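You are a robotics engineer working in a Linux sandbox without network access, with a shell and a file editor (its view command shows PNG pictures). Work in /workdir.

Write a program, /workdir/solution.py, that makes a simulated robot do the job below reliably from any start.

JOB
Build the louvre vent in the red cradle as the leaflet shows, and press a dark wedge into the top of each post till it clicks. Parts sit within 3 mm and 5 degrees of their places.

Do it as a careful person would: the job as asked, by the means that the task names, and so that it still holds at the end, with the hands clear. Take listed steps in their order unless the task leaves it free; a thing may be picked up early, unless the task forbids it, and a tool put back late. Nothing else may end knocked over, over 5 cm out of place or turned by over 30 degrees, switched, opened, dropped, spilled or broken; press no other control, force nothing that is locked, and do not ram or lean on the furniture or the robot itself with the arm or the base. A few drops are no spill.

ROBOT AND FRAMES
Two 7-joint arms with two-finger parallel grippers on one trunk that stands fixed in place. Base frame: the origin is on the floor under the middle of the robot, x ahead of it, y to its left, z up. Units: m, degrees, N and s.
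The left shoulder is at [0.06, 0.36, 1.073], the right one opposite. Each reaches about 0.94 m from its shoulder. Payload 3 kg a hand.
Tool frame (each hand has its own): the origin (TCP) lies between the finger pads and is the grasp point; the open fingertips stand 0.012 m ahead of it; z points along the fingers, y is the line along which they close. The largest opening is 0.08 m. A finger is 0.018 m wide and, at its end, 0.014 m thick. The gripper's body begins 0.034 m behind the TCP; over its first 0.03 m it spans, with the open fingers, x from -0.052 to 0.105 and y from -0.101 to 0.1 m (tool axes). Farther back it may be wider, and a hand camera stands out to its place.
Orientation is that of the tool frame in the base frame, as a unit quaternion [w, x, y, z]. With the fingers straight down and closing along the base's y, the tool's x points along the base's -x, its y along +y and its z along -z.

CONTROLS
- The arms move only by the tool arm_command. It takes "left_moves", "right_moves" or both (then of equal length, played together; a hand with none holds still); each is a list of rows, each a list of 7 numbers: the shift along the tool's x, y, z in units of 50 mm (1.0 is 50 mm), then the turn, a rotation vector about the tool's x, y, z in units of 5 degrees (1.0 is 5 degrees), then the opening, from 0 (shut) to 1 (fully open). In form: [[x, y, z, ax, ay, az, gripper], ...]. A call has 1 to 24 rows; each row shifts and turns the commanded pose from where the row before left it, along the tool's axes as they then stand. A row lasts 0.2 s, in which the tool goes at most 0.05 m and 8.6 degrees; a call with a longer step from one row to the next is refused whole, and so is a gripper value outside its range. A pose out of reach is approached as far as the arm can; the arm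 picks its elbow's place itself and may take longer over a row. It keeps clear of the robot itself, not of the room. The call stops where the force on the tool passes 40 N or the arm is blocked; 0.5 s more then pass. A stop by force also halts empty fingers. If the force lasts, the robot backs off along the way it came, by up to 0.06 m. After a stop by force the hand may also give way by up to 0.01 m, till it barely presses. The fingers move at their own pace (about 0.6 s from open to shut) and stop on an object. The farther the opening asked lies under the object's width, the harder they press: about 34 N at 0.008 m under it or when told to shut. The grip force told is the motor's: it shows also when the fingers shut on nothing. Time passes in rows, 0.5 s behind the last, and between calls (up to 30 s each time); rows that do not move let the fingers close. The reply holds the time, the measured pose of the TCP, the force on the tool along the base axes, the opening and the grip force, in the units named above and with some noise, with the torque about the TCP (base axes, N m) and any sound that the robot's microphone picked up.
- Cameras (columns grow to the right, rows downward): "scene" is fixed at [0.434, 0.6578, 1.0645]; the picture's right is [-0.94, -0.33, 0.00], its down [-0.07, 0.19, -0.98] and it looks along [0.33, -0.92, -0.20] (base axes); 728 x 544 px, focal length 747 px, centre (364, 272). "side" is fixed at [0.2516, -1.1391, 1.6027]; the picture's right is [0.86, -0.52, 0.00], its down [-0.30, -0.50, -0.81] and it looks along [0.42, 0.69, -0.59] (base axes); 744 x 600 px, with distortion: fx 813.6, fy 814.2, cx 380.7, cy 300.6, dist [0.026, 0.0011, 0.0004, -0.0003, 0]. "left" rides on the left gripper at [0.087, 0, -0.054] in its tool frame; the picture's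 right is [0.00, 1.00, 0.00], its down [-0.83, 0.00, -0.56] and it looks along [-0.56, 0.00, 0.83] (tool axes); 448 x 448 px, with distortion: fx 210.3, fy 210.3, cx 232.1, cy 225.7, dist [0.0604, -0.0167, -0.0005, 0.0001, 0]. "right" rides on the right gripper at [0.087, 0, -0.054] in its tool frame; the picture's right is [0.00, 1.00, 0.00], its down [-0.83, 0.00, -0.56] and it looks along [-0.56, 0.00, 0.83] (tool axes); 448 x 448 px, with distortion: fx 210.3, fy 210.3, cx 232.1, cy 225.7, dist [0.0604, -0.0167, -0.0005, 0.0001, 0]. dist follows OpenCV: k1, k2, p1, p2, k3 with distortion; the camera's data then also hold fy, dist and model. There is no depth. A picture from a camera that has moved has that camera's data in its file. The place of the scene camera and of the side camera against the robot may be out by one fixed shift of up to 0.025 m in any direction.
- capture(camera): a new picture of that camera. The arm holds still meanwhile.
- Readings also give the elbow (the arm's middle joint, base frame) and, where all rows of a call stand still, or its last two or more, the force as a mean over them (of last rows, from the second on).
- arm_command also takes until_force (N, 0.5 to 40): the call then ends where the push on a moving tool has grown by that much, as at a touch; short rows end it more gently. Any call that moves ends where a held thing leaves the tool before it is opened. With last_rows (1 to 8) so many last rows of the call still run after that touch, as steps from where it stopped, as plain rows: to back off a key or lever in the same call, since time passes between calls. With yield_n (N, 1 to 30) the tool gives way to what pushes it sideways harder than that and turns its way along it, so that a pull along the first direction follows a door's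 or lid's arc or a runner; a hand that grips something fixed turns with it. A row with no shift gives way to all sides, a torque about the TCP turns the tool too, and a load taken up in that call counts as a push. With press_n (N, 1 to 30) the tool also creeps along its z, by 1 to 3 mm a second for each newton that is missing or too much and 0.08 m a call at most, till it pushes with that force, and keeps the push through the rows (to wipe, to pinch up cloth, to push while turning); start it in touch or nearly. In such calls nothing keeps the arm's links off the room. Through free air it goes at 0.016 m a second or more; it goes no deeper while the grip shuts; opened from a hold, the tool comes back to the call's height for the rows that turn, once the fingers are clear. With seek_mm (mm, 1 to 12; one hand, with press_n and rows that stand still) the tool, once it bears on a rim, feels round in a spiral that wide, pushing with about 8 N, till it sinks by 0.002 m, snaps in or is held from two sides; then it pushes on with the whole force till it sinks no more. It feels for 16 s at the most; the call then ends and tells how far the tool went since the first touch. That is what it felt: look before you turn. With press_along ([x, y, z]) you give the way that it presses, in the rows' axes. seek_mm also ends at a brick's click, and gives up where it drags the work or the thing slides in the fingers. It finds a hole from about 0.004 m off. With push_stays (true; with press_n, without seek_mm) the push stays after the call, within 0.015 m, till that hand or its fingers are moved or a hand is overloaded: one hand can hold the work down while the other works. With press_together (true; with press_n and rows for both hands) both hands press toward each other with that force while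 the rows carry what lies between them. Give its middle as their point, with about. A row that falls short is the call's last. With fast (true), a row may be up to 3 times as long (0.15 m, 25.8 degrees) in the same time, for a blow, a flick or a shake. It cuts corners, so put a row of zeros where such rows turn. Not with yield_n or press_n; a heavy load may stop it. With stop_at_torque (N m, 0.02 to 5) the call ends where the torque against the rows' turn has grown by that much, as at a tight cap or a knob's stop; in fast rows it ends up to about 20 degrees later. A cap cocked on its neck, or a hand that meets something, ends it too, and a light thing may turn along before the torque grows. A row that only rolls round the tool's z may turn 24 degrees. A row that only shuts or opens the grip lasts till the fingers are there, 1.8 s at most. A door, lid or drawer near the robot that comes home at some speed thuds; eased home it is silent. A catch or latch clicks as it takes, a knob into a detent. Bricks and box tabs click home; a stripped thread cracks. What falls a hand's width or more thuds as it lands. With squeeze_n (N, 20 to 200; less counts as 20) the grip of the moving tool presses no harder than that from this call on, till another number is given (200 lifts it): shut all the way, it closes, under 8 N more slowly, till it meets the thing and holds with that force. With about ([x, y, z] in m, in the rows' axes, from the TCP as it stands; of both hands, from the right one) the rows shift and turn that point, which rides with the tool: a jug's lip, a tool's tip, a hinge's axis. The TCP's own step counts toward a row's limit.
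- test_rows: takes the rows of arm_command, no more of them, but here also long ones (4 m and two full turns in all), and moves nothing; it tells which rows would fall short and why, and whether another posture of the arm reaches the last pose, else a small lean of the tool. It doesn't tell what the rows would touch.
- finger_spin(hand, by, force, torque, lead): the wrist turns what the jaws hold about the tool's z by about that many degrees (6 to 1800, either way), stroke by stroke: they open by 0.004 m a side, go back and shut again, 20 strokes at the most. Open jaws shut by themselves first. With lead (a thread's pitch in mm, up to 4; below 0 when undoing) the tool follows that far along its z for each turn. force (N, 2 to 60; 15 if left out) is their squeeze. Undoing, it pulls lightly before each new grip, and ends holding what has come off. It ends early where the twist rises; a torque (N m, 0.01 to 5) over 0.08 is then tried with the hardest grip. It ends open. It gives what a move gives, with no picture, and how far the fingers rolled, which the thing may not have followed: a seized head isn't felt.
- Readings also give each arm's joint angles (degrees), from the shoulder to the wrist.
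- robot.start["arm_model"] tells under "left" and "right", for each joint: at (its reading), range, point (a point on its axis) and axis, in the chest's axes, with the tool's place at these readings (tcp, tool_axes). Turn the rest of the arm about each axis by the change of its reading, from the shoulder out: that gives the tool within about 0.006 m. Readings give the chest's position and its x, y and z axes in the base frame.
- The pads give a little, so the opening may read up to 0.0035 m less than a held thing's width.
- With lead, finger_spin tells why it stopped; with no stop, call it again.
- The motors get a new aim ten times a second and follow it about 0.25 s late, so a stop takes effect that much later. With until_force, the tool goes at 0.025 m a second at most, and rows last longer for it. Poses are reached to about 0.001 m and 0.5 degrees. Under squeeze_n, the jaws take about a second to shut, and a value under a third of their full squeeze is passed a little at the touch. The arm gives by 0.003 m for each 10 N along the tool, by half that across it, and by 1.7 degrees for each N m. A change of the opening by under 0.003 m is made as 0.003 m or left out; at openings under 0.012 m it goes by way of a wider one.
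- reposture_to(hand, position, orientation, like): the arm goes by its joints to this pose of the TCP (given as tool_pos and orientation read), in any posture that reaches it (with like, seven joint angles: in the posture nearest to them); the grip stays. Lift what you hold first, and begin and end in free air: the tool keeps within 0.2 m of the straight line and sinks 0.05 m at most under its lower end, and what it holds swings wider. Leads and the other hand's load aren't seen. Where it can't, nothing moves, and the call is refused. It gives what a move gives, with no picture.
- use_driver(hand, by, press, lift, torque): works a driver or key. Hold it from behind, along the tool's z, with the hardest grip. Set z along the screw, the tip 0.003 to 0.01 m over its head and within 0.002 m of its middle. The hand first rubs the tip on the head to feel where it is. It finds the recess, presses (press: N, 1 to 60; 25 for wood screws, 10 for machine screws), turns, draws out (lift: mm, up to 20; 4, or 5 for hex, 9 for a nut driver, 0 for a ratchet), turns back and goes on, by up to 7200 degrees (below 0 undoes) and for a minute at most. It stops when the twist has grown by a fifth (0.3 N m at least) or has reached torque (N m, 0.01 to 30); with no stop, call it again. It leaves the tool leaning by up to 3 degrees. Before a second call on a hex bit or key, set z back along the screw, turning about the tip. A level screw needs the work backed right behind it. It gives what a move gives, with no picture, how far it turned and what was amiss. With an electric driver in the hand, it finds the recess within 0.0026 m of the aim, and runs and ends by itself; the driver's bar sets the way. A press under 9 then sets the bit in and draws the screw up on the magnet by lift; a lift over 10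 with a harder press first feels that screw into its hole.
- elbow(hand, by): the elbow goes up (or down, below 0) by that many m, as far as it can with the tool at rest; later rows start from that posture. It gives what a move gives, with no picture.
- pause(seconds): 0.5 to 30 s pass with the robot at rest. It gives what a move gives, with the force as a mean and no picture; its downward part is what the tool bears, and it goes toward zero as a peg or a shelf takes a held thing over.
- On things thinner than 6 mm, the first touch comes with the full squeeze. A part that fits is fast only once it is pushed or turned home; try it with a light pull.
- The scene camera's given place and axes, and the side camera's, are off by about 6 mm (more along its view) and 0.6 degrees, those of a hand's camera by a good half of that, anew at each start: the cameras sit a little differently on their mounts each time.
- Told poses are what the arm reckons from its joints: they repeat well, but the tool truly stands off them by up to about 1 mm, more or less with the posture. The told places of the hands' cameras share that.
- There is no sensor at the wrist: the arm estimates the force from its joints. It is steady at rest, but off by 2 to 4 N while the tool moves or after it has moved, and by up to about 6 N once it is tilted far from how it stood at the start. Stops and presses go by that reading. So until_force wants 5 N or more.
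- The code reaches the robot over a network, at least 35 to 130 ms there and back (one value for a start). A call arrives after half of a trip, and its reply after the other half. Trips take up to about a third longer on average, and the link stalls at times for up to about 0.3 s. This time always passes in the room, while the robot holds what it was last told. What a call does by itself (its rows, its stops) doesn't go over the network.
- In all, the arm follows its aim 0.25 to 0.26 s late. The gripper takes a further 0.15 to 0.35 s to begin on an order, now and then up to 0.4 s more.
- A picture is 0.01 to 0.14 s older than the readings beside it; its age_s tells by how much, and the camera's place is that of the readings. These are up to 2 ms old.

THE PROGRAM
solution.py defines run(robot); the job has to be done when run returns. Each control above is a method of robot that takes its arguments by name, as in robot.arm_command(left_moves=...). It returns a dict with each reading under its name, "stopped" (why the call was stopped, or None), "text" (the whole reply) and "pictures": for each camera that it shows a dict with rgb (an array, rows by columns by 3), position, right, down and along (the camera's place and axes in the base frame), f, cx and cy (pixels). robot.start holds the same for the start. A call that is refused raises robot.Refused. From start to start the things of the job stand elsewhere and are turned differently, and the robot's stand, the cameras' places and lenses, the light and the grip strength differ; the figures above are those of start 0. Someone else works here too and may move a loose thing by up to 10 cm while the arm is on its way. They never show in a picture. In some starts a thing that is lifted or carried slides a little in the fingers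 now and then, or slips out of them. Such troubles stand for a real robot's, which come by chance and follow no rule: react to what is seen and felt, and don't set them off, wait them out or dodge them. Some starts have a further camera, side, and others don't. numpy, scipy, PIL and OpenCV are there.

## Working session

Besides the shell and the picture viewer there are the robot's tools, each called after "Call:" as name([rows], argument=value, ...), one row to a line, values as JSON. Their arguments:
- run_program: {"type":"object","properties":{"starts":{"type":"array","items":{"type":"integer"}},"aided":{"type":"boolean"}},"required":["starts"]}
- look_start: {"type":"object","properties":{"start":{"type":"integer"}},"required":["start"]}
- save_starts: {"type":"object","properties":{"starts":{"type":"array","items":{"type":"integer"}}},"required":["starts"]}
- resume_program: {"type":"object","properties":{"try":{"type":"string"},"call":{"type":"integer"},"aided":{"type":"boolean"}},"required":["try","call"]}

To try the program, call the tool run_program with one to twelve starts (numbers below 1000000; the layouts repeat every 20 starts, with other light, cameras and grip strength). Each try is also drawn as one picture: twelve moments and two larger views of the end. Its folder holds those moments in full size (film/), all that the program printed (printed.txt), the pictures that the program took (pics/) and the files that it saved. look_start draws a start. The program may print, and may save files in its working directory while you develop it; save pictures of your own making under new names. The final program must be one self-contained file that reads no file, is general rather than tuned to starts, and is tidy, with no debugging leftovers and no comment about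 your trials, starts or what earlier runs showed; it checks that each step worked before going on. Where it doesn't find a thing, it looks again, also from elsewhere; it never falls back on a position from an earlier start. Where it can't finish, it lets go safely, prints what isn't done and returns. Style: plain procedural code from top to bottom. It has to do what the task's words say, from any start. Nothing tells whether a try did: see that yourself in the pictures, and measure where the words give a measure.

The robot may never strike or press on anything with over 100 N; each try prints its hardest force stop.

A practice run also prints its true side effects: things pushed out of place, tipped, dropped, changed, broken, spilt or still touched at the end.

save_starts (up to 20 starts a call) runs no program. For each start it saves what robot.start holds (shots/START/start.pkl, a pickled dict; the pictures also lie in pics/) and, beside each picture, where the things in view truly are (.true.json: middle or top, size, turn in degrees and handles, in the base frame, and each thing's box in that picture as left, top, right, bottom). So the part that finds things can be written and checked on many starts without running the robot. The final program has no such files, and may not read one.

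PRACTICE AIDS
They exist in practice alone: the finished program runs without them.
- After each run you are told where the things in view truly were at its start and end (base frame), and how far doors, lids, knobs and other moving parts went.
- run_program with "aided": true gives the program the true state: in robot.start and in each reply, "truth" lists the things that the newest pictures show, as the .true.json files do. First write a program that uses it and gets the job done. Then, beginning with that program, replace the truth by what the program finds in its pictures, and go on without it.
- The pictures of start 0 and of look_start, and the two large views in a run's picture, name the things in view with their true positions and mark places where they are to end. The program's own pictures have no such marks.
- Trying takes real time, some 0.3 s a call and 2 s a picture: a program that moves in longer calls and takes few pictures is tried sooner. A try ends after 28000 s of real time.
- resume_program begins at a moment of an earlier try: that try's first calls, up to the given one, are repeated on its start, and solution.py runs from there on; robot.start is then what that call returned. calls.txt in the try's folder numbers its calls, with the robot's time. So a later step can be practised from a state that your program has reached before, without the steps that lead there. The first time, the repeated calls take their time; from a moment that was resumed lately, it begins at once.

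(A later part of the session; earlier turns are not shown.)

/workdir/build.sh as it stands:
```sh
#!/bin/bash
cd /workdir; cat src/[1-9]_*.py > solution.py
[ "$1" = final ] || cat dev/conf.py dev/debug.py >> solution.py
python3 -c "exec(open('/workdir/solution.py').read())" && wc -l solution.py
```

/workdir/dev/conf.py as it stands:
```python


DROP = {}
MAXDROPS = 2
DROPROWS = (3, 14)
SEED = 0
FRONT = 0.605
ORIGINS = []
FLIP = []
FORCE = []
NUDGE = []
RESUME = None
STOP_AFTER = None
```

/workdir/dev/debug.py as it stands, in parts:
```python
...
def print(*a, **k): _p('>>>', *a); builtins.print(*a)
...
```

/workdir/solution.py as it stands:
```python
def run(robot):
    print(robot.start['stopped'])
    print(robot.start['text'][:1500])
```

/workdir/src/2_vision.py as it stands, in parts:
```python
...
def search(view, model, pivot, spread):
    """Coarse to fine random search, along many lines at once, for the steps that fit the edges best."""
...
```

Call:
resume_program(try="046_start371", call=120)

```text
start 371: the program ran to its end; ended at 260 s after 0 calls; force stops 1, the hardest at 40 N; side effects: lv post1 is still touched; picture: runs/048_start371/film.png
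truly, at the start (base frame, m): red vent cradle middle [0.763, 0.008, 0.755], turned -30.0 degrees; dark bottom rail middle [0.792, -0.269, 0.762], turned 14.0 degrees; light top rail middle [0.776, -0.393, 0.759], turned 11.0 degrees; pale slat middle [0.76, 0.363, 0.804], turned -45.0 degrees; pale slat middle [0.76, 0.319, 0.804], turned -45.0 degrees; pale slat middle [0.76, 0.275, 0.804], turned -45.0 degrees; pale slat middle [0.76, 0.231, 0.804], turned -45.0 degrees; pale slat middle [0.76, 0.187, 0.804], turned -45.0 degrees; tenoned post middle [0.68, 0.365, 0.812], turned -90.0 degrees; tenoned post middle [0.68, 0.185, 0.812], turned -90.0 degrees; dark wedge middle [0.68, 0.3, 0.773], turned -90.0 degrees; dark wedge middle [0.68, 0.25, 0.773], turned -90.0 degrees; slat rack middle [0.72, 0.275, 0.754], turned -90.0 degrees; orange work shirt middle [0.723, 0.63, 0.751], its own corners (two of the hem, then the upper outer ends) [[0.88, 0.676, 0.748], [0.88, 0.584, 0.75], [0.778, 0.53, 0.75], [0.778, 0.731, 0.75]], the middle of its top edge [0.906, 0.63, 0.742], 29% lying open
truly, at the end (base frame, m): red vent cradle middle [0.763, 0.008, 0.755], turned -30.0 degrees; dark bottom rail middle [0.763, 0.008, 0.773], turned -30.0 degrees; light top rail middle [0.776, -0.393, 0.759], turned 11.0 degrees; pale slat middle [0.821, -0.026, 0.825], turned 15.0 degrees; pale slat middle [0.704, 0.043, 0.825], turned -165.0 degrees; pale slat middle [0.733, 0.025, 0.825], turned -165.0 degrees; pale slat middle [0.763, 0.008, 0.825], turned 15.0 degrees; pale slat middle [0.792, -0.009, 0.825], turned 15.0 degrees; tenoned post middle [0.68, 0.365, 0.812], turned -90.0 degrees; tenoned post middle [0.68, 0.185, 0.812], turned -89.0 degrees; dark wedge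 middle [0.68, 0.3, 0.773], turned -90.0 degrees; dark wedge middle [0.68, 0.25, 0.773], turned -90.0 degrees; slat rack middle [0.72, 0.275, 0.754], turned -90.0 degrees
truly, parts that move: brown spares carton back bottom flap turns from 90 (shut) to 0 (open) degrees: 0 at the start, 0 to 0 on the way, 0 at the end; brown spares carton front bottom flap turns from 90 (shut) to 0 (open) degrees: 0 at the start, 0 to 0 on the way, 0 at the end
None
t: 260.4
left_tool_pos: [0.4712, 0.4496, 1.079]
left_orientation: [0.0, 0.001, 1.0, 0.001]
left_wrist_force: [-0.1, 3.4, 0.9]
left_mean force: [-0.06, 3.43, 0.9]
left_wrist_torque: [-0.49, 0.12, 0.09]
left_opening: 0.062
left_gripper_force: 0.1
left_joint angles: [0.5, -22.9, -11.8, 140.8, -5.3, 61.7, -8.0]
left_elbow: [0.012, 0.377, 1.3961]
right_tool_pos: [0.6806, 0.1847, 0.8681]
right_orientation: [0.239, -0.003, 0.971, 0.002]
right_wrist_force: [0.7, -2.0, 1.7]
right_mean force: [0.64, -1.96, 1.75]
right_wrist_torque: [0.34, 0.09, 0.09]
right_opening: 0.0139
right_gripper_force: 30.8
right_joint angles: [49.2, 57.2, -8.8, 67.2, -19.7, 37.6, 59.2]
right_elbow: [0.272, -0.1339, 1.1759]
right joints allow a turn about the tool's z of: [80.0, -280.0]
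chest position: [-0.0001, -0.0001, 1.0729]
chest axes: [[1.0, 0.0, 0.0], [0.0, 1.0, 0.0], [0.0, 0.0, 1.0]]
stops so far: 1, the hardest at 40 N
```

```bash
cd /workdir && sed -n 95,225p runs/046_start371/log.txt | grep -E "follow|feel|PICK|INSERT|fingers" | cut -c1-170
```

```text
    follow 37 left err [0.3 0.4 0.8] [-0.1 -0.2  0.2] F [-0.9  1.6  2. ] o 0.0178 
    fingers left 0 -> 0.0059 31.3 [-2.5  1.6  0.4]
INSERT 39 t=96 slat 1 ('bottom rail', 0)
    follow 44 left err [-0.  -0.5  2.3] [ 0.2 -0.1  0.2] F [-3.9  2.4  5.2] o 0.0059 
    fingers left 0.027999999999999997 -> 0.0281 0.0 [-2.7  2.1  0.2]
    follow 47 left err [-0.2  0.7 -2.8] [ 0.   0.  -0.1] F [-1.3  2.3  0.9] o 0.0281 
PICK 48 t=109 slat 5 left w40 lean -20 x0 z104 [0.7603 0.1861 0.7483|0.1 -0.2 -45.0]
    follow 52 left err [-0.1 -0.   0.9] [ 0.2 -0.1 -0. ] F [-1.6  2.5  0.7] o 0.062 
    fingers left 0 -> 0.0396 30.9 [-1.7  2.   1.8]
INSERT 54 t=125 slat 5 ('bottom rail', 1)
    follow 55 left err [-0.8  0.4  2. ] [ 0.1 -0.4  0.1] F [-0.2  1.8 -0.1] o 0.0396 
    follow 59 left err [-0.1 -0.2  4.3] [ 0.2  0.1 -0.1] F [-1.4  1.4  3.4] o 0.0396 TOUCH
    fingers left 0.062 -> 0.0614 0.0 [-1.7  1.5  2.9]
PICK 63 t=138 slat 4 left w40 lean -12 x0 z104 [0.7578 0.2311 0.7481|-0.3 0.4 -45.1]
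    follow 67 left err [-0.   1.9 -1.5] [0.2 0.1 0.3] F [-1.1  2.4  0.8] o 0.0614 
    fingers left 0 -> 0.0399 31.1 [-1.1  2.4  0.8]
INSERT 69 t=152 slat 4 ('bottom rail', 2)
    follow 70 left err [0.2 1.4 1.6] [-0.1 -0.2  0. ] F [-1.2  1.8  0.9] o 0.0399 
    follow 74 left err [0.1 0.2 4.6] [ 0.2 -0.   0.3] F [-1.3  2.7  0.3] o 0.0399 TOUCH
    fingers left 0.062 -> 0.062 0.0 [-1.5  3.1 -0.4]
PICK 78 t=166 slat 3 left w40 lean 0 x0 z104 [0.7578 0.2748 0.7484|-0.3 0.3 -45.0]
    follow 82 left err [0.4 0.1 0.3] [-0.1  0.  -0.3] F [-0.8  1.7 -0.3] o 0.062 
    fingers left 0 -> 0.0396 31.0 [0.1 3.1 1. ]
INSERT 84 t=180 slat 3 ('bottom rail', 3)
    follow 89 left err [ 1.1 -0.5 17.4] [-0.   0.1  0.3] F [1.3 2.  0.6] o 0.0396 TOUCH
    feel [ 0.1  2.1 -2.2] F [-3.4  2.   3.4] the force on the tool passed its limit at 40 N (the readings
    follow 94 left err [-0.5  0.1  5.6] [ 0.   0.4 -0.4] F [-2.4  2.4  1.6] o 0.0396 TOUCH
    fingers left 0.062 -> 0.0614 0.0 [-2.2  2.5  1.2]
PICK 98 t=214 slat 2 left w40 lean 0 x0 z104 [0.7607 0.3208 0.7501|0.4 -1.7 -46.3]
    follow 102 left err [0.9 0.8 0.3] [-0.1  0.4 -0.1] F [ 0.5  4.  -0.9] o 0.0614 
    fingers left 0 -> 0.0399 31.3 [ 0.3  4.2 -0.9]
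INSERT 104 t=226 slat 2 ('bottom rail', 4)
```

```bash
cd /workdir && cp -r src bak/src_049 && ./build.sh final && awk 'length>120' solution.py | wc -l && python3 - <<'E'
import ast,re,collections
s=open('/workdir/solution.py').read();t=ast.parse(s)
top=[n.name for n in t.body if isinstance(n,(ast.FunctionDef,ast.ClassDef))]+[x.id for n in t.body if isinstance(n,ast.Assign) for tg in n.targets for x in ast.walk(tg) if isinstance(x,ast.Name)]
loads=collections.Counter(x.id for x in ast.walk(t) if isinstance(x,ast.Name) and isinstance(x.ctx,ast.Load))
print('unused',[n for n in top if not loads[n]])
for f in ast.walk(t):
    if isinstance(f,ast.FunctionDef):
        st={x.id for x in ast.walk(f) if isinstance(x,ast.Name) and isinstance(x.ctx,ast.Store)}|{a.arg for a in f.args.args}
        ld={x.id for x in ast.walk(f) if isinstance(x,ast.Name) and isinstance(x.ctx,ast.Load)}
        if st-ld-{'_'}: print(f.name,st-ld)
print([l for l in s.split('\n') if re.search(r'open\(|pickle|truth|debug|trial|earlier|TODO|imwrite',l)])
E
grep -n "print(" solution.py
```

```text
1658 solution.py
0
unused ['run']
[]
1627:            print(trouble)
1649:        print('The vent is built.')
1651:        print(f'Not done, because {trouble}:', ', '.join(f'{part} on {holder}' for holder, part in steps))
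1658:            print(trouble)
```

Call:
run_program(starts=[400,401,402,403,404,405,406,407,408,409])

```text
start 400: the program ran to its end; ended at 454 s after 224 calls; force stops 0; side effects: none; picture: runs/049_start400/film.png
truly, at the start (base frame, m): red vent cradle middle [0.732, -0.197, 0.755], turned -159.0 degrees; dark bottom rail middle [0.705, -0.459, 0.76], turned -13.0 degrees; light top rail middle [0.824, -0.595, 0.759], turned -178.0 degrees; pale slat middle [0.78, 0.154, 0.804], turned -41.0 degrees; pale slat middle [0.783, 0.111, 0.804], turned -41.0 degrees; pale slat middle [0.786, 0.067, 0.804], turned -41.0 degrees; pale slat middle [0.789, 0.023, 0.804], turned -41.0 degrees; pale slat middle [0.792, -0.021, 0.804], turned -41.0 degrees; tenoned post middle [0.7, 0.151, 0.812], turned -86.0 degrees; tenoned post middle [0.712, -0.028, 0.812], turned -86.0 degrees; dark wedge middle [0.705, 0.086, 0.773], turned -86.0 degrees; dark wedge middle [0.708, 0.037, 0.773], turned -86.0 degrees; slat rack middle [0.746, 0.064, 0.754], turned -86.0 degrees
truly, at the end (base frame, m): red vent cradle middle [0.732, -0.197, 0.755], turned -159.0 degrees; dark bottom rail middle [0.732, -0.197, 0.773], turned 21.0 degrees; light top rail middle [0.732, -0.198, 0.876], turned -159.0 degrees; pale slat middle [0.796, -0.173, 0.825], turned -114.0 degrees; pale slat middle [0.701, -0.21, 0.825], turned -114.0 degrees; pale slat middle [0.764, -0.185, 0.825], turned -114.0 degrees; pale slat middle [0.732, -0.197, 0.825], turned -114.0 degrees; pale slat middle [0.669, -0.222, 0.825], turned 66.0 degrees; tenoned post middle [0.627, -0.238, 0.829], turned 21.0 degrees; tenoned post middle [0.838, -0.157, 0.829], turned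 -159.0 degrees; dark wedge middle [0.627, -0.238, 0.892], turned -159.0 degrees; dark wedge middle [0.838, -0.157, 0.892], turned -159.0 degrees; orange work shirt middle [0.723, 0.43, 0.751], its own corners (two of the hem, then the upper outer ends) [[0.88, 0.475, 0.748], [0.881, 0.383, 0.75], [0.778, 0.33, 0.75], [0.778, 0.53, 0.75]], the middle of its top edge [0.906, 0.43, 0.742], 29% lying open
truly, parts that move: brown spares carton back bottom flap turns from 90 (shut) to 0 (open) degrees: 0 at the start, 0 to 0 on the way, 0 at the end
The vent is built.

start 401: the program ran to its end; ended at 417 s after 192 calls; force stops 0; side effects: none; picture: runs/049_start401/film.png
truly, at the start (base frame, m): red vent cradle middle [0.703, -0.249, 0.755], turned 134.0 degrees; dark bottom rail middle [0.741, -0.49, 0.762], turned -7.0 degrees; light top rail middle [0.769, -0.62, 0.759], turned 162.0 degrees; pale slat middle [0.765, 0.159, 0.804], turned -47.0 degrees; pale slat middle [0.763, 0.115, 0.804], turned -47.0 degrees; pale slat middle [0.762, 0.072, 0.804], turned -47.0 degrees; pale slat middle [0.76, 0.028, 0.804], turned -47.0 degrees; pale slat middle [0.758, -0.016, 0.804], turned -47.0 degrees; tenoned post middle [0.685, 0.164, 0.812], turned -92.0 degrees; tenoned post middle [0.678, -0.016, 0.812], turned -92.0 degrees; dark wedge middle [0.683, 0.099, 0.773], turned -92.0 degrees; dark wedge middle [0.681, 0.049, 0.773], turned -92.0 degrees; slat rack middle [0.722, 0.073, 0.754], turned -92.0 degrees
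truly, at the end (base frame, m): red vent cradle middle [0.702, -0.249, 0.755], turned 134.0 degrees; dark bottom rail middle [0.702, -0.25, 0.773], turned -46.0 degrees; light top rail middle [0.702, -0.25, 0.876], turned 134.0 degrees; pale slat middle [0.655, -0.201, 0.825], turned -1.0 degrees; pale slat middle [0.679, -0.225, 0.825], turned -1.0 degrees; pale slat middle [0.726, -0.274, 0.825], turned 179.0 degrees; pale slat middle [0.702, -0.25, 0.825], turned 179.0 degrees; pale slat middle [0.75, -0.298, 0.825], turned -1.0 degrees; tenoned post middle [0.781, -0.331, 0.829], turned -46.0 degrees; tenoned post middle [0.624, -0.168, 0.829], turned 134.0 degrees; dark wedge middle [0.781, -0.331, 0.892], turned 134.0 degrees; dark wedge middle [0.624, -0.168, 0.892], turned -46.0 degrees; orange work shirt middle [0.723, 0.43, 0.751], its own corners (two of the hem, then the upper outer ends) [[0.88, 0.475, 0.748], [0.881, 0.383, 0.75], [0.778, 0.33, 0.75], [0.778, 0.53, 0.75]], the middle of its top edge [0.906, 0.43, 0.742], 29% lying open; vent rail board middle [0.735, -0.532, 0.744], turned -97.0 degrees
The vent is built.

start 402: the program ran to its end; ended at 504 s after 247 calls; force stops 0; side effects: none; picture: runs/049_start402/film.png
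truly, at the start (base frame, m): red vent cradle middle [0.708, -0.182, 0.755], turned 111.0 degrees; dark bottom rail middle [0.709, -0.425, 0.762], turned 179.0 degrees; light top rail middle [0.712, -0.538, 0.759], turned -164.0 degrees; pale slat middle [0.779, 0.254, 0.804], turned -49.0 degrees; pale slat middle [0.776, 0.21, 0.804], turned -49.0 degrees; pale slat middle [0.772, 0.166, 0.804], turned -49.0 degrees; pale slat middle [0.769, 0.122, 0.804], turned -49.0 degrees; pale slat middle [0.766, 0.078, 0.804], turned -49.0 degrees; tenoned post middle [0.699, 0.261, 0.812], turned -94.0 degrees; tenoned post middle [0.686, 0.082, 0.812], turned -94.0 degrees; dark wedge middle [0.694, 0.196, 0.773], turned -94.0 degrees; dark wedge middle [0.691, 0.147, 0.773], turned -94.0 degrees; slat rack middle [0.733, 0.169, 0.754], turned -94.0 degrees; orange work shirt middle [0.723, 0.53, 0.751], its own corners (two of the hem, then the upper outer ends) [[0.88, 0.576, 0.748], [0.88, 0.484, 0.75], [0.778, 0.43, 0.75], [0.778, 0.631, 0.75]], the middle of its top edge [0.906, 0.53, 0.742], 29% lying open
truly, at the end (base frame, m): red vent cradle middle [0.708, -0.182, 0.755], turned 111.0 degrees; dark bottom rail middle [0.708, -0.182, 0.773], turned 111.0 degrees; light top rail middle [0.708, -0.182, 0.876], turned 111.0 degrees; pale slat middle [0.72, -0.214, 0.825], turned -24.0 degrees; pale slat middle [0.683, -0.118, 0.825], turned -24.0 degrees; pale slat middle [0.732, -0.245, 0.825], turned -24.0 degrees; pale slat middle [0.708, -0.182, 0.825], turned 156.0 degrees; pale slat middle [0.695, -0.15, 0.825], turned -24.0 degrees; tenoned post middle [0.667, -0.076, 0.829], turned -69.0 degrees; tenoned post middle [0.748, -0.287, 0.829], turned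 111.0 degrees; dark wedge middle [0.667, -0.076, 0.892], turned -68.0 degrees; dark wedge middle [0.748, -0.287, 0.892], turned 111.0 degrees; orange work shirt middle [0.723, 0.53, 0.751], its own corners (two of the hem, then the upper outer ends) [[0.88, 0.576, 0.748], [0.88, 0.484, 0.75], [0.778, 0.43, 0.75], [0.778, 0.631, 0.75]], the middle of its top edge [0.906, 0.53, 0.742], 29% lying open; vent rail board middle [0.737, -0.461, 0.744], turned -93.0 degrees
the slat has slipped out of the fingers
The vent is built.

start 403: the program ran to its end; ended at 677 s after 330 calls; force stops 0; side effects: none; picture: runs/049_start403/film.png
truly, at the start (base frame, m): red vent cradle middle [0.789, -0.163, 0.755], turned -28.0 degrees; dark bottom rail middle [0.813, -0.499, 0.762], turned -8.0 degrees; light top rail middle [0.802, -0.582, 0.759], turned -8.0 degrees; pale slat middle [0.81, 0.213, 0.804], turned -45.0 degrees; pale slat middle [0.81, 0.169, 0.804], turned -45.0 degrees; pale slat middle [0.81, 0.125, 0.804], turned -45.0 degrees; pale slat middle [0.81, 0.081, 0.804], turned -45.0 degrees; pale slat middle [0.81, 0.037, 0.804], turned -45.0 degrees; tenoned post middle [0.826, 0.329, 0.762], turned -92.0 degrees; tenoned post middle [0.73, 0.035, 0.812], turned -90.0 degrees; dark wedge middle [0.73, 0.15, 0.773], turned -90.0 degrees; dark wedge middle [0.73, 0.1, 0.773], turned -90.0 degrees; slat rack middle [0.77, 0.125, 0.754], turned -90.0 degrees; vent rail board middle [0.808, -0.54, 0.744], turned -98.0 degrees
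truly, at the end (base frame, m): red vent cradle middle [0.789, -0.164, 0.755], turned -28.0 degrees; dark bottom rail middle [0.789, -0.164, 0.773], turned -28.0 degrees; light top rail middle [0.789, -0.164, 0.876], turned -28.0 degrees; pale slat middle [0.849, -0.196, 0.825], turned -163.0 degrees; pale slat middle [0.729, -0.132, 0.825], turned -163.0 degrees; pale slat middle [0.789, -0.164, 0.825], turned -163.0 degrees; pale slat middle [0.759, -0.148, 0.825], turned -163.0 degrees; pale slat middle [0.819, -0.18, 0.825], turned -163.0 degrees; tenoned post middle [0.889, -0.217, 0.829], turned -28.0 degrees; tenoned post middle [0.689, -0.111, 0.829], turned -28.0 degrees; dark wedge middle [0.689, -0.111, 0.892], turned -28.0 degrees; dark wedge middle [0.889, -0.217, 0.892], turned 152.0 degrees
the slat has slipped out of the fingers
the slat has slipped out of the fingers
The vent is built.

start 404: the program ran to its end; ended at 430 s after 196 calls; force stops 0; side effects: none; picture: runs/049_start404/film.png
truly, at the start (base frame, m): red vent cradle middle [0.714, -0.189, 0.755], turned 179.0 degrees; dark bottom rail middle [0.778, -0.429, 0.762], turned -2.0 degrees; light top rail middle [0.719, -0.537, 0.759], turned -175.0 degrees; pale slat middle [0.756, 0.265, 0.804], turned -46.0 degrees; pale slat middle [0.756, 0.221, 0.804], turned -46.0 degrees; pale slat middle [0.755, 0.177, 0.804], turned -46.0 degrees; pale slat middle [0.754, 0.133, 0.804], turned -46.0 degrees; pale slat middle [0.754, 0.089, 0.804], turned -46.0 degrees; tenoned post middle [0.676, 0.268, 0.812], turned -91.0 degrees; tenoned post middle [0.674, 0.088, 0.812], turned -91.0 degrees; dark wedge middle [0.675, 0.203, 0.773], turned -91.0 degrees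; dark wedge middle [0.675, 0.153, 0.773], turned -91.0 degrees; slat rack middle [0.715, 0.177, 0.754], turned -91.0 degrees; vent rail board middle [0.776, -0.471, 0.744], turned -92.0 degrees; orange work shirt middle [0.723, 0.53, 0.751], its own corners (two of the hem, then the upper outer ends) [[0.881, 0.575, 0.748], [0.881, 0.483, 0.75], [0.778, 0.43, 0.75], [0.778, 0.63, 0.75]], the middle of its top edge [0.906, 0.53, 0.742], 29% lying open
truly, at the end (base frame, m): red vent cradle middle [0.714, -0.189, 0.755], turned 179.0 degrees; dark bottom rail middle [0.714, -0.189, 0.773], turned -1.0 degrees; light top rail middle [0.714, -0.189, 0.876], turned 179.0 degrees; pale slat middle [0.748, -0.19, 0.825], turned 44.0 degrees; pale slat middle [0.68, -0.188, 0.825], turned 44.0 degrees; pale slat middle [0.646, -0.188, 0.825], turned 44.0 degrees; pale slat middle [0.782, -0.191, 0.825], turned -136.0 degrees; pale slat middle [0.714, -0.189, 0.825], turned -136.0 degrees; tenoned post middle [0.601, -0.187, 0.829], turned -1.0 degrees; tenoned post middle [0.827, -0.192, 0.829], turned 179.0 degrees; dark wedge middle [0.601, -0.187, 0.892], turned -1.0 degrees; dark wedge middle [0.827, -0.192, 0.892], turned 179.0 degrees; orange work shirt middle [0.723, 0.53, 0.751], its own corners (two of the hem, then the upper outer ends) [[0.881, 0.575, 0.748], [0.881, 0.483, 0.75], [0.778, 0.43, 0.75], [0.778, 0.63, 0.75]], the middle of its top edge [0.906, 0.53, 0.742], 29% lying open
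The vent is built.

start 405: the program ran to its end; ended at 724 s after 339 calls; force stops 0; side effects: none; picture: runs/049_start405/film.png
truly, at the start (base frame, m): red vent cradle middle [0.808, -0.195, 0.755], turned -157.0 degrees; dark bottom rail middle [0.825, -0.395, 0.762], turned 7.0 degrees; light top rail middle [0.782, -0.486, 0.759], turned 7.0 degrees; pale slat middle [0.845, 0.256, 0.804], turned -54.0 degrees; pale slat middle [0.838, 0.213, 0.804], turned -54.0 degrees; pale slat middle [0.83, 0.169, 0.804], turned -54.0 degrees; pale slat middle [0.823, 0.126, 0.804], turned -54.0 degrees; pale slat middle [0.816, 0.082, 0.804], turned -54.0 degrees; tenoned post middle [0.766, 0.271, 0.812], turned -99.0 degrees; tenoned post middle [0.699, -0.009, 0.753], turned 132.0 degrees; dark wedge middle [0.756, 0.207, 0.773], turned -99.0 degrees; dark wedge middle [0.747, 0.158, 0.773], turned -99.0 degrees; slat rack middle [0.791, 0.176, 0.754], turned -99.0 degrees; vent rail board middle [0.777, -0.444, 0.744], turned -83.0 degrees
truly, at the end (base frame, m): red vent cradle middle [0.808, -0.195, 0.755], turned -157.0 degrees; dark bottom rail middle [0.808, -0.195, 0.773], turned 24.0 degrees; light top rail middle [0.808, -0.195, 0.876], turned 23.0 degrees; pale slat middle [0.839, -0.182, 0.825], turned -112.0 degrees; pale slat middle [0.871, -0.168, 0.825], turned -112.0 degrees; pale slat middle [0.777, -0.209, 0.825], turned -112.0 degrees; pale slat middle [0.808, -0.195, 0.825], turned -112.0 degrees; pale slat middle [0.746, -0.222, 0.825], turned -112.0 degrees; tenoned post middle [0.704, -0.24, 0.829], turned 24.0 degrees; tenoned post middle [0.912, -0.15, 0.829], turned 23.0 degrees; dark wedge middle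 [0.704, -0.24, 0.892], turned -156.0 degrees; dark wedge middle [0.912, -0.15, 0.892], turned 23.0 degrees
truly, parts that move: brown spares carton back bottom flap turns from 90 (shut) to 0 (open) degrees: 0 at the start, 0 to 0 on the way, 0 at the end; brown spares carton left bottom flap turns from 90 (shut) to 0 (open) degrees: 0 at the start, 0 to 0 on the way, 0 at the end; brown spares carton front bottom flap turns from 90 (shut) to 0 (open) degrees: 0 at the start, 0 to 0 on the way, 0 at the end
The vent is built.

start 406: the program ran to its end; ended at 397 s after 198 calls; force stops 0; side effects: none; picture: runs/049_start406/film.png
truly, at the start (base frame, m): red vent cradle middle [0.75, -0.058, 0.755], turned -173.0 degrees; dark bottom rail middle [0.721, -0.321, 0.762], turned 13.0 degrees; light top rail middle [0.769, -0.448, 0.759], turned -8.0 degrees; pale slat middle [0.781, 0.302, 0.804], turned -46.0 degrees; pale slat middle [0.78, 0.258, 0.804], turned -46.0 degrees; pale slat middle [0.78, 0.214, 0.804], turned -46.0 degrees; pale slat middle [0.779, 0.17, 0.804], turned -46.0 degrees; pale slat middle [0.778, 0.126, 0.804], turned -46.0 degrees; tenoned post middle [0.701, 0.306, 0.812], turned -91.0 degrees; tenoned post middle [0.698, 0.126, 0.812], turned -91.0 degrees; dark wedge middle [0.7, 0.241, 0.773], turned -91.0 degrees; dark wedge middle [0.699, 0.191, 0.773], turned -91.0 degrees; slat rack middle [0.74, 0.215, 0.754], turned -91.0 degrees; vent rail board middle [0.775, -0.407, 0.744], turned -98.0 degrees; orange work shirt middle [0.723, 0.58, 0.751], its own corners (two of the hem, then the upper outer ends) [[0.881, 0.625, 0.748], [0.881, 0.533, 0.75], [0.778, 0.48, 0.75], [0.778, 0.68, 0.75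]], the middle of its top edge [0.906, 0.58, 0.742], 29% lying open
truly, at the end (base frame, m): red vent cradle middle [0.75, -0.058, 0.755], turned -173.0 degrees; dark bottom rail middle [0.75, -0.058, 0.773], turned 7.0 degrees; light top rail middle [0.75, -0.059, 0.876], turned 7.0 degrees; pale slat middle [0.75, -0.058, 0.825], turned 52.0 degrees; pale slat middle [0.783, -0.054, 0.825], turned 52.0 degrees; pale slat middle [0.682, -0.067, 0.825], turned -128.0 degrees; pale slat middle [0.716, -0.063, 0.825], turned 52.0 degrees; pale slat middle [0.817, -0.05, 0.825], turned -128.0 degrees; tenoned post middle [0.638, -0.073, 0.829], turned 7.0 degrees; tenoned post middle [0.862, -0.044, 0.829], turned -173.0 degrees; dark wedge middle [0.638, -0.073, 0.892], turned 7.0 degrees; dark wedge middle [0.862, -0.044, 0.892], turned -173.0 degrees; orange work shirt middle [0.723, 0.58, 0.751], its own corners (two of the hem, then the upper outer ends) [[0.881, 0.625, 0.748], [0.881, 0.533, 0.75], [0.778, 0.48, 0.75], [0.778, 0.68, 0.75]], the middle of its top edge [0.906, 0.58, 0.742], 29% lying open
The vent is built.

start 407: the program ran to its end; ended at 520 s after 253 calls; force stops 0; side effects: none; picture: runs/049_start407/film.png
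truly, at the start (base frame, m): red vent cradle middle [0.744, -0.164, 0.755], turned -166.0 degrees; dark bottom rail middle [0.811, -0.448, 0.762], turned 11.0 degrees; light top rail middle [0.827, -0.531, 0.759], turned 11.0 degrees; pale slat middle [0.75, 0.245, 0.804], turned -43.0 degrees; pale slat middle [0.752, 0.201, 0.804], turned -43.0 degrees; pale slat middle [0.753, 0.157, 0.804], turned -43.0 degrees; pale slat middle [0.755, 0.113, 0.804], turned -43.0 degrees; pale slat middle [0.757, 0.069, 0.804], turned -43.0 degrees; tenoned post middle [0.67, 0.244, 0.812], turned -88.0 degrees; tenoned post middle [0.677, 0.064, 0.812], turned -88.0 degrees; dark wedge middle [0.673, 0.179, 0.773], turned -88.0 degrees; dark wedge middle [0.674, 0.129, 0.773], turned -88.0 degrees; slat rack middle [0.714, 0.156, 0.754], turned -88.0 degrees; orange work shirt middle [0.723, 0.53, 0.751], its own corners (two of the hem, then the upper outer ends) [[0.881, 0.575, 0.748], [0.881, 0.483, 0.75], [0.778, 0.43, 0.75], [0.778, 0.63, 0.75]], the middle of its top edge [0.906, 0.53, 0.742], 29% lying open
truly, at the end (base frame, m): red vent cradle middle [0.744, -0.164, 0.755], turned -166.0 degrees; dark bottom rail middle [0.744, -0.164, 0.773], turned 14.0 degrees; light top rail middle [0.744, -0.164, 0.876], turned 14.0 degrees; pale slat middle [0.777, -0.156, 0.825], turned 59.0 degrees; pale slat middle [0.744, -0.164, 0.825], turned 59.0 degrees; pale slat middle [0.711, -0.173, 0.825], turned 59.0 degrees; pale slat middle [0.81, -0.148, 0.825], turned -121.0 degrees; pale slat middle [0.678, -0.181, 0.825], turned -121.0 degrees; tenoned post middle [0.635, -0.192, 0.829], turned 14.0 degrees; tenoned post middle [0.854, -0.137, 0.829], turned 14.0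 degrees; dark wedge middle [0.635, -0.192, 0.892], turned 14.0 degrees; dark wedge middle [0.854, -0.137, 0.892], turned -166.0 degrees; orange work shirt middle [0.723, 0.53, 0.751], its own corners (two of the hem, then the upper outer ends) [[0.881, 0.575, 0.748], [0.881, 0.483, 0.75], [0.778, 0.43, 0.75], [0.778, 0.63, 0.75]], the middle of its top edge [0.906, 0.53, 0.742], 29% lying open
truly, parts that move: brown spares carton left bottom flap turns from 90 (shut) to 0 (open) degrees: 0 at the start, 0 to 0 on the way, 0 at the end; brown spares carton front bottom flap turns from 90 (shut) to 0 (open) degrees: 0 at the start, 0 to 0 on the way, 0 at the end
the wedge has slipped out of the fingers
The vent is built.

start 408: the program ran to its end; ended at 643 s after 330 calls; force stops 0; side effects: none; picture: runs/049_start408/film.png
truly, at the start (base frame, m): red vent cradle middle [0.758, -0.16, 0.755], turned 71.0 degrees; dark bottom rail middle [0.836, -0.406, 0.762], turned 173.0 degrees; light top rail middle [0.882, -0.54, 0.758], turned -2.0 degrees; pale slat middle [0.814, 0.257, 0.804], turned -45.0 degrees; pale slat middle [0.814, 0.213, 0.804], turned -45.0 degrees; pale slat middle [0.813, 0.169, 0.804], turned -45.0 degrees; pale slat middle [0.813, 0.125, 0.804], turned -45.0 degrees; pale slat middle [0.813, 0.081, 0.804], turned -45.0 degrees; tenoned post middle [0.631, 0.137, 0.753], turned -179.0 degrees; tenoned post middle [0.733, 0.079, 0.812], turned -90.0 degrees; dark wedge middle [0.733, 0.194, 0.773], turned -90.0 degrees; dark wedge middle [0.733, 0.144, 0.773], turned -90.0 degrees; slat rack middle [0.773, 0.169, 0.754], turned -90.0 degrees; vent rail board middle [0.808, -0.457, 0.744], turned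 -87.0 degrees
truly, at the end (base frame, m): red vent cradle middle [0.758, -0.16, 0.755], turned 71.0 degrees; dark bottom rail middle [0.758, -0.16, 0.773], turned -109.0 degrees; light top rail middle [0.758, -0.16, 0.876], turned 71.0 degrees; pale slat middle [0.736, -0.224, 0.825], turned -64.0 degrees; pale slat middle [0.747, -0.192, 0.825], turned -64.0 degrees; pale slat middle [0.758, -0.16, 0.825], turned -64.0 degrees; pale slat middle [0.78, -0.096, 0.825], turned -64.0 degrees; pale slat middle [0.769, -0.128, 0.825], turned -64.0 degrees; tenoned post middle [0.795, -0.054, 0.829], turned 71.0 degrees; tenoned post middle [0.721, -0.267, 0.829], turned -109.0 degrees; dark wedge middle [0.721, -0.267, 0.892], turned -109.0 degrees; dark wedge middle [0.795, -0.054, 0.892], turned -109.0 degrees
the slat has slipped out of the fingers
the wedge has slipped out of the fingers
the wedge is not to be found
The vent is built.

start 409: the program ran to its end; ended at 427 s after 220 calls; force stops 0; side effects: none; picture: runs/049_start409/film.png
truly, at the start (base frame, m): red vent cradle middle [0.717, -0.081, 0.755], turned -85.0 degrees; dark bottom rail middle [0.76, -0.319, 0.76], turned 16.0 degrees; light top rail middle [0.726, -0.465, 0.759], turned -20.0 degrees; pale slat middle [0.774, 0.31, 0.804], turned -47.0 degrees; pale slat middle [0.773, 0.266, 0.804], turned -47.0 degrees; pale slat middle [0.771, 0.222, 0.804], turned -47.0 degrees; pale slat middle [0.769, 0.178, 0.804], turned -47.0 degrees; pale slat middle [0.767, 0.134, 0.804], turned -47.0 degrees; tenoned post middle [0.695, 0.316, 0.812], turned -92.0 degrees; tenoned post middle [0.687, 0.136, 0.812], turned -92.0 degrees; dark wedge middle [0.692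, 0.251, 0.773], turned -92.0 degrees; dark wedge middle [0.69, 0.201, 0.773], turned -92.0 degrees; vent rail board middle [0.724, -0.413, 0.744], turned -87.0 degrees; slat rack middle [0.731, 0.224, 0.754], turned -92.0 degrees; orange work shirt middle [0.723, 0.58, 0.751], its own corners (two of the hem, then the upper outer ends) [[0.881, 0.625, 0.748], [0.881, 0.533, 0.75], [0.778, 0.48, 0.75], [0.778, 0.68, 0.75]], the middle of its top edge [0.906, 0.58, 0.742], 29% lying open; louvre vent leaflet middle [1.047, -0.148, 0.873], turned -94.0 degrees
truly, at the end (base frame, m): red vent cradle middle [0.717, -0.081, 0.755], turned -85.0 degrees; dark bottom rail middle [0.717, -0.081, 0.773], turned 95.0 degrees; light top rail middle [0.717, -0.081, 0.876], turned 95.0 degrees; pale slat middle [0.723, -0.149, 0.825], turned -40.0 degrees; pale slat middle [0.717, -0.081, 0.825], turned 140.0 degrees; pale slat middle [0.711, -0.014, 0.825], turned -40.0 degrees; pale slat middle [0.714, -0.047, 0.825], turned -40.0 degrees; pale slat middle [0.72, -0.115, 0.825], turned -40.0 degrees; tenoned post middle [0.707, 0.031, 0.829], turned -85.0 degrees; tenoned post middle [0.728, -0.194, 0.829], turned -85.0 degrees; dark wedge middle [0.707, 0.031, 0.892], turned -85.0 degrees; dark wedge middle [0.728, -0.194, 0.892], turned -85.0 degrees; vent rail board middle [0.724, -0.413, 0.744], turned -87.0 degrees; orange work shirt middle [0.723, 0.58, 0.751], its own corners (two of the hem, then the upper outer ends) [[0.881, 0.625, 0.748], [0.881, 0.533, 0.75], [0.778, 0.48, 0.75], [0.778, 0.68, 0.75]], the middle of its top edge [0.906, 0.58, 0.742], 29% lying open
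truly, parts that move: brown spares carton right bottom flap turns from 90 (shut) to 0 (open) degrees: -0 at the start, -0 to -0 on the way, -0 at the end; brown spares carton back bottom flap turns from 90 (shut) to 0 (open) degrees: 0 at the start, 0 to 0 on the way, 0 at the end
The vent is built.
```

View /workdir/runs/049_start408/film.png

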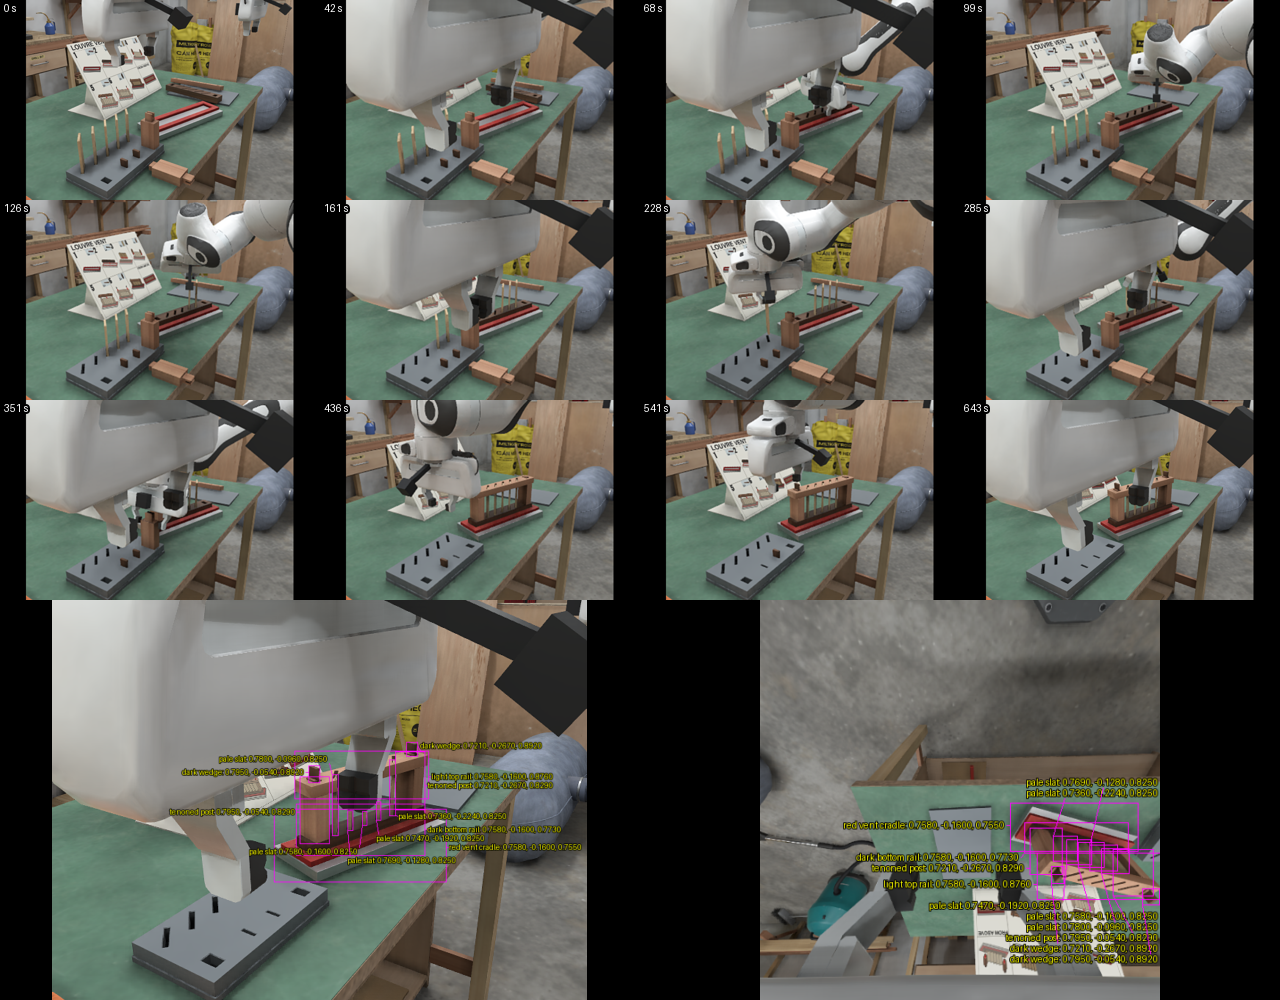

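```bash
cd /workdir; ls runs/049_start408/pics | tail -32 | grep png | tr '\n' ' '; cp solution.py bak/solution_049.py
```

```text
326_left.png 329_right.png 333_left.png 335_left.png 338_right.png 341_left.png 345_left.png 347_left.png 349_left.png 352_left.png 355_right.png 357_right.png 359_right.png 365_right.png 367_right.png 373_right.png 
```

```bash
cd /workdir && awk '$2>385 && $2<580{printf "%s:%s:%s ",$1,int($2),substr($4,1,3)}' runs/049_start408/calls.txt; echo; ls runs/049_start408/pics | grep png | tail -45 | tr '\n' ' '
```

```text
195:390:arm 196:390:cap 197:394:arm 198:394:cap 199:395:arm 200:396:arm 201:396:cap 202:402:arm 203:402:cap 204:405:arm 205:405:cap 206:406:arm 207:409:arm 208:411:arm 209:412:arm 210:415:arm 211:415:cap 212:418:cap 213:422:arm 214:425:arm 215:426:arm 216:427:arm 217:427:cap 218:432:arm 219:435:arm 220:435:cap 221:438:arm 222:438:cap 223:439:arm 224:441:arm 225:443:arm 226:445:arm 227:446:arm 228:446:cap 229:449:arm 230:449:cap 231:452:arm 232:453:arm 233:454:arm 234:455:cap 235:458:arm 236:463:arm 237:463:cap 238:466:arm 239:466:cap 240:467:arm 241:470:arm 242:472:arm 243:473:arm 244:474:arm 245:475:elb 246:476:elb 247:480:arm 248:482:arm 249:482:cap 250:486:arm 251:486:cap 252:487:arm 253:487:cap 254:491:arm 255:491:cap 256:494:arm 257:497:arm 258:497:cap 259:503:arm 260:506:arm 261:506:cap 262:510:arm 263:512:arm 264:512:cap 265:517:arm 266:519:arm 267:520:cap 268:523:arm 269:526:arm 270:526:cap 271:532:arm 272:534:arm 273:534:cap 274:536:arm 275:536:cap 276:540:arm 277:540:cap 278:544:arm 279:546:arm 280:546:cap 281:550:arm 282:554:arm 283:554:cap 284:559:arm 285:559:cap 286:562:arm 287:565:arm 288:565:cap 289:570:arm 290:573:arm 291:573:cap 292:575:arm 293:576:cap 
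231_right.png 233_right.png 236_right.png 238_right.png 240_right.png 247_right.png 248_right.png 253_right.png 257_left.png 259_left.png 265_left.png 267_left.png 271_left.png 275_right.png 277_right.png 287_left.png 290_left.png 292_left.png 294_left.png 297_right.png 300_left.png 304_right.png 307_left.png 310_right.png 313_left.png 315_left.png 318_left.png 321_right.png 324_left.png 326_left.png 329_right.png 333_left.png 335_left.png 338_right.png 341_left.png 345_left.png 347_left.png 349_left.png 352_left.png 355_right.png 357_right.png 359_right.png 365_right.png 367_right.png 373_right.png 
```

```bash
cd /workdir/runs/049_start408/pics && python3 - <<'E'
import cv2,numpy as np
n='277_right 287_left 290_left 292_left 294_left 297_right 313_left 315_left 324_left 326_left 329_right 333_left'.split()
ims=[cv2.putText(cv2.imread(x+'.png'),x,(4,16),0,.5,(0,255,255)) for x in n]
cv2.imwrite('/tmp/m.jpg',np.vstack([np.hstack(ims[i:i+4]) for i in (0,4,8)]))
E
```

```text
(no output)
```

View /tmp/m.jpg

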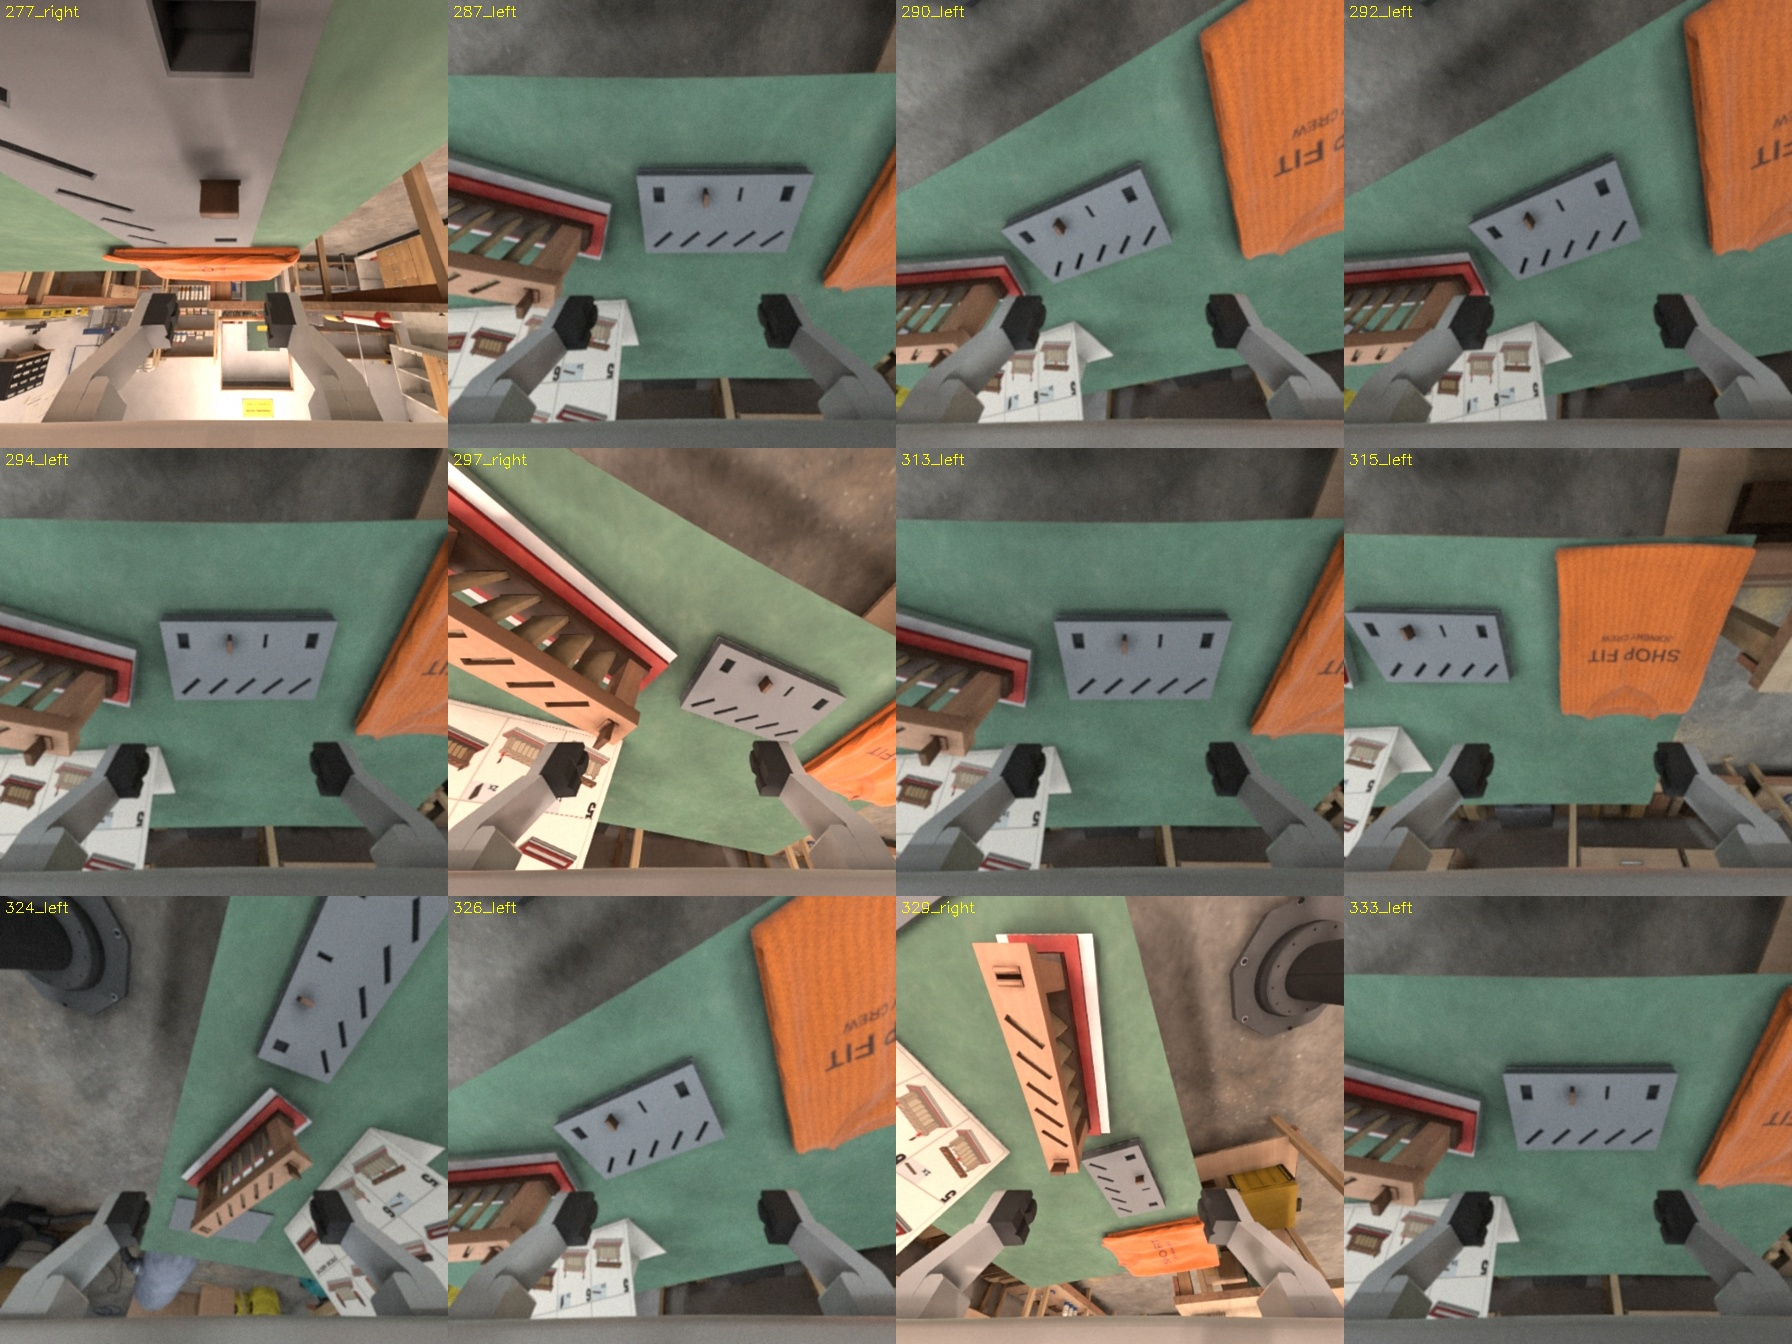

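```bash
cd /workdir && ./build.sh
```

```text
1802 solution.py
```

Call:
run_program(starts=[408])

```text
start 408: the program ran to its end; ended at 554 s after 276 calls; force stops 0; side effects: none; picture: runs/050_start408/film.png
truly, at the start (base frame, m): red vent cradle middle [0.758, -0.16, 0.755], turned 71.0 degrees; dark bottom rail middle [0.836, -0.406, 0.762], turned 173.0 degrees; light top rail middle [0.882, -0.54, 0.758], turned -2.0 degrees; pale slat middle [0.814, 0.257, 0.804], turned -45.0 degrees; pale slat middle [0.814, 0.213, 0.804], turned -45.0 degrees; pale slat middle [0.813, 0.169, 0.804], turned -45.0 degrees; pale slat middle [0.813, 0.125, 0.804], turned -45.0 degrees; pale slat middle [0.813, 0.081, 0.804], turned -45.0 degrees; tenoned post middle [0.631, 0.137, 0.753], turned -179.0 degrees; tenoned post middle [0.733, 0.079, 0.812], turned -90.0 degrees; dark wedge middle [0.733, 0.194, 0.773], turned -90.0 degrees; dark wedge middle [0.733, 0.144, 0.773], turned -90.0 degrees; slat rack middle [0.773, 0.169, 0.754], turned -90.0 degrees; vent rail board middle [0.808, -0.457, 0.744], turned -87.0 degrees
truly, at the end (base frame, m): red vent cradle middle [0.755, -0.16, 0.755], turned 71.0 degrees; dark bottom rail middle [0.755, -0.16, 0.773], turned -109.0 degrees; light top rail middle [0.755, -0.16, 0.876], turned 71.0 degrees; pale slat middle [0.733, -0.225, 0.825], turned -64.0 degrees; pale slat middle [0.744, -0.192, 0.825], turned -64.0 degrees; pale slat middle [0.755, -0.16, 0.825], turned -64.0 degrees; pale slat middle [0.776, -0.096, 0.825], turned -64.0 degrees; pale slat middle [0.766, -0.128, 0.825], turned -64.0 degrees; tenoned post middle [0.791, -0.053, 0.829], turned 71.0 degrees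; tenoned post middle [0.719, -0.267, 0.829], turned -109.0 degrees; dark wedge middle [0.719, -0.267, 0.892], turned -109.0 degrees; dark wedge middle [0.791, -0.053, 0.892], turned -109.0 degrees
the top rail has slipped out of the fingers
The vent is built.
```

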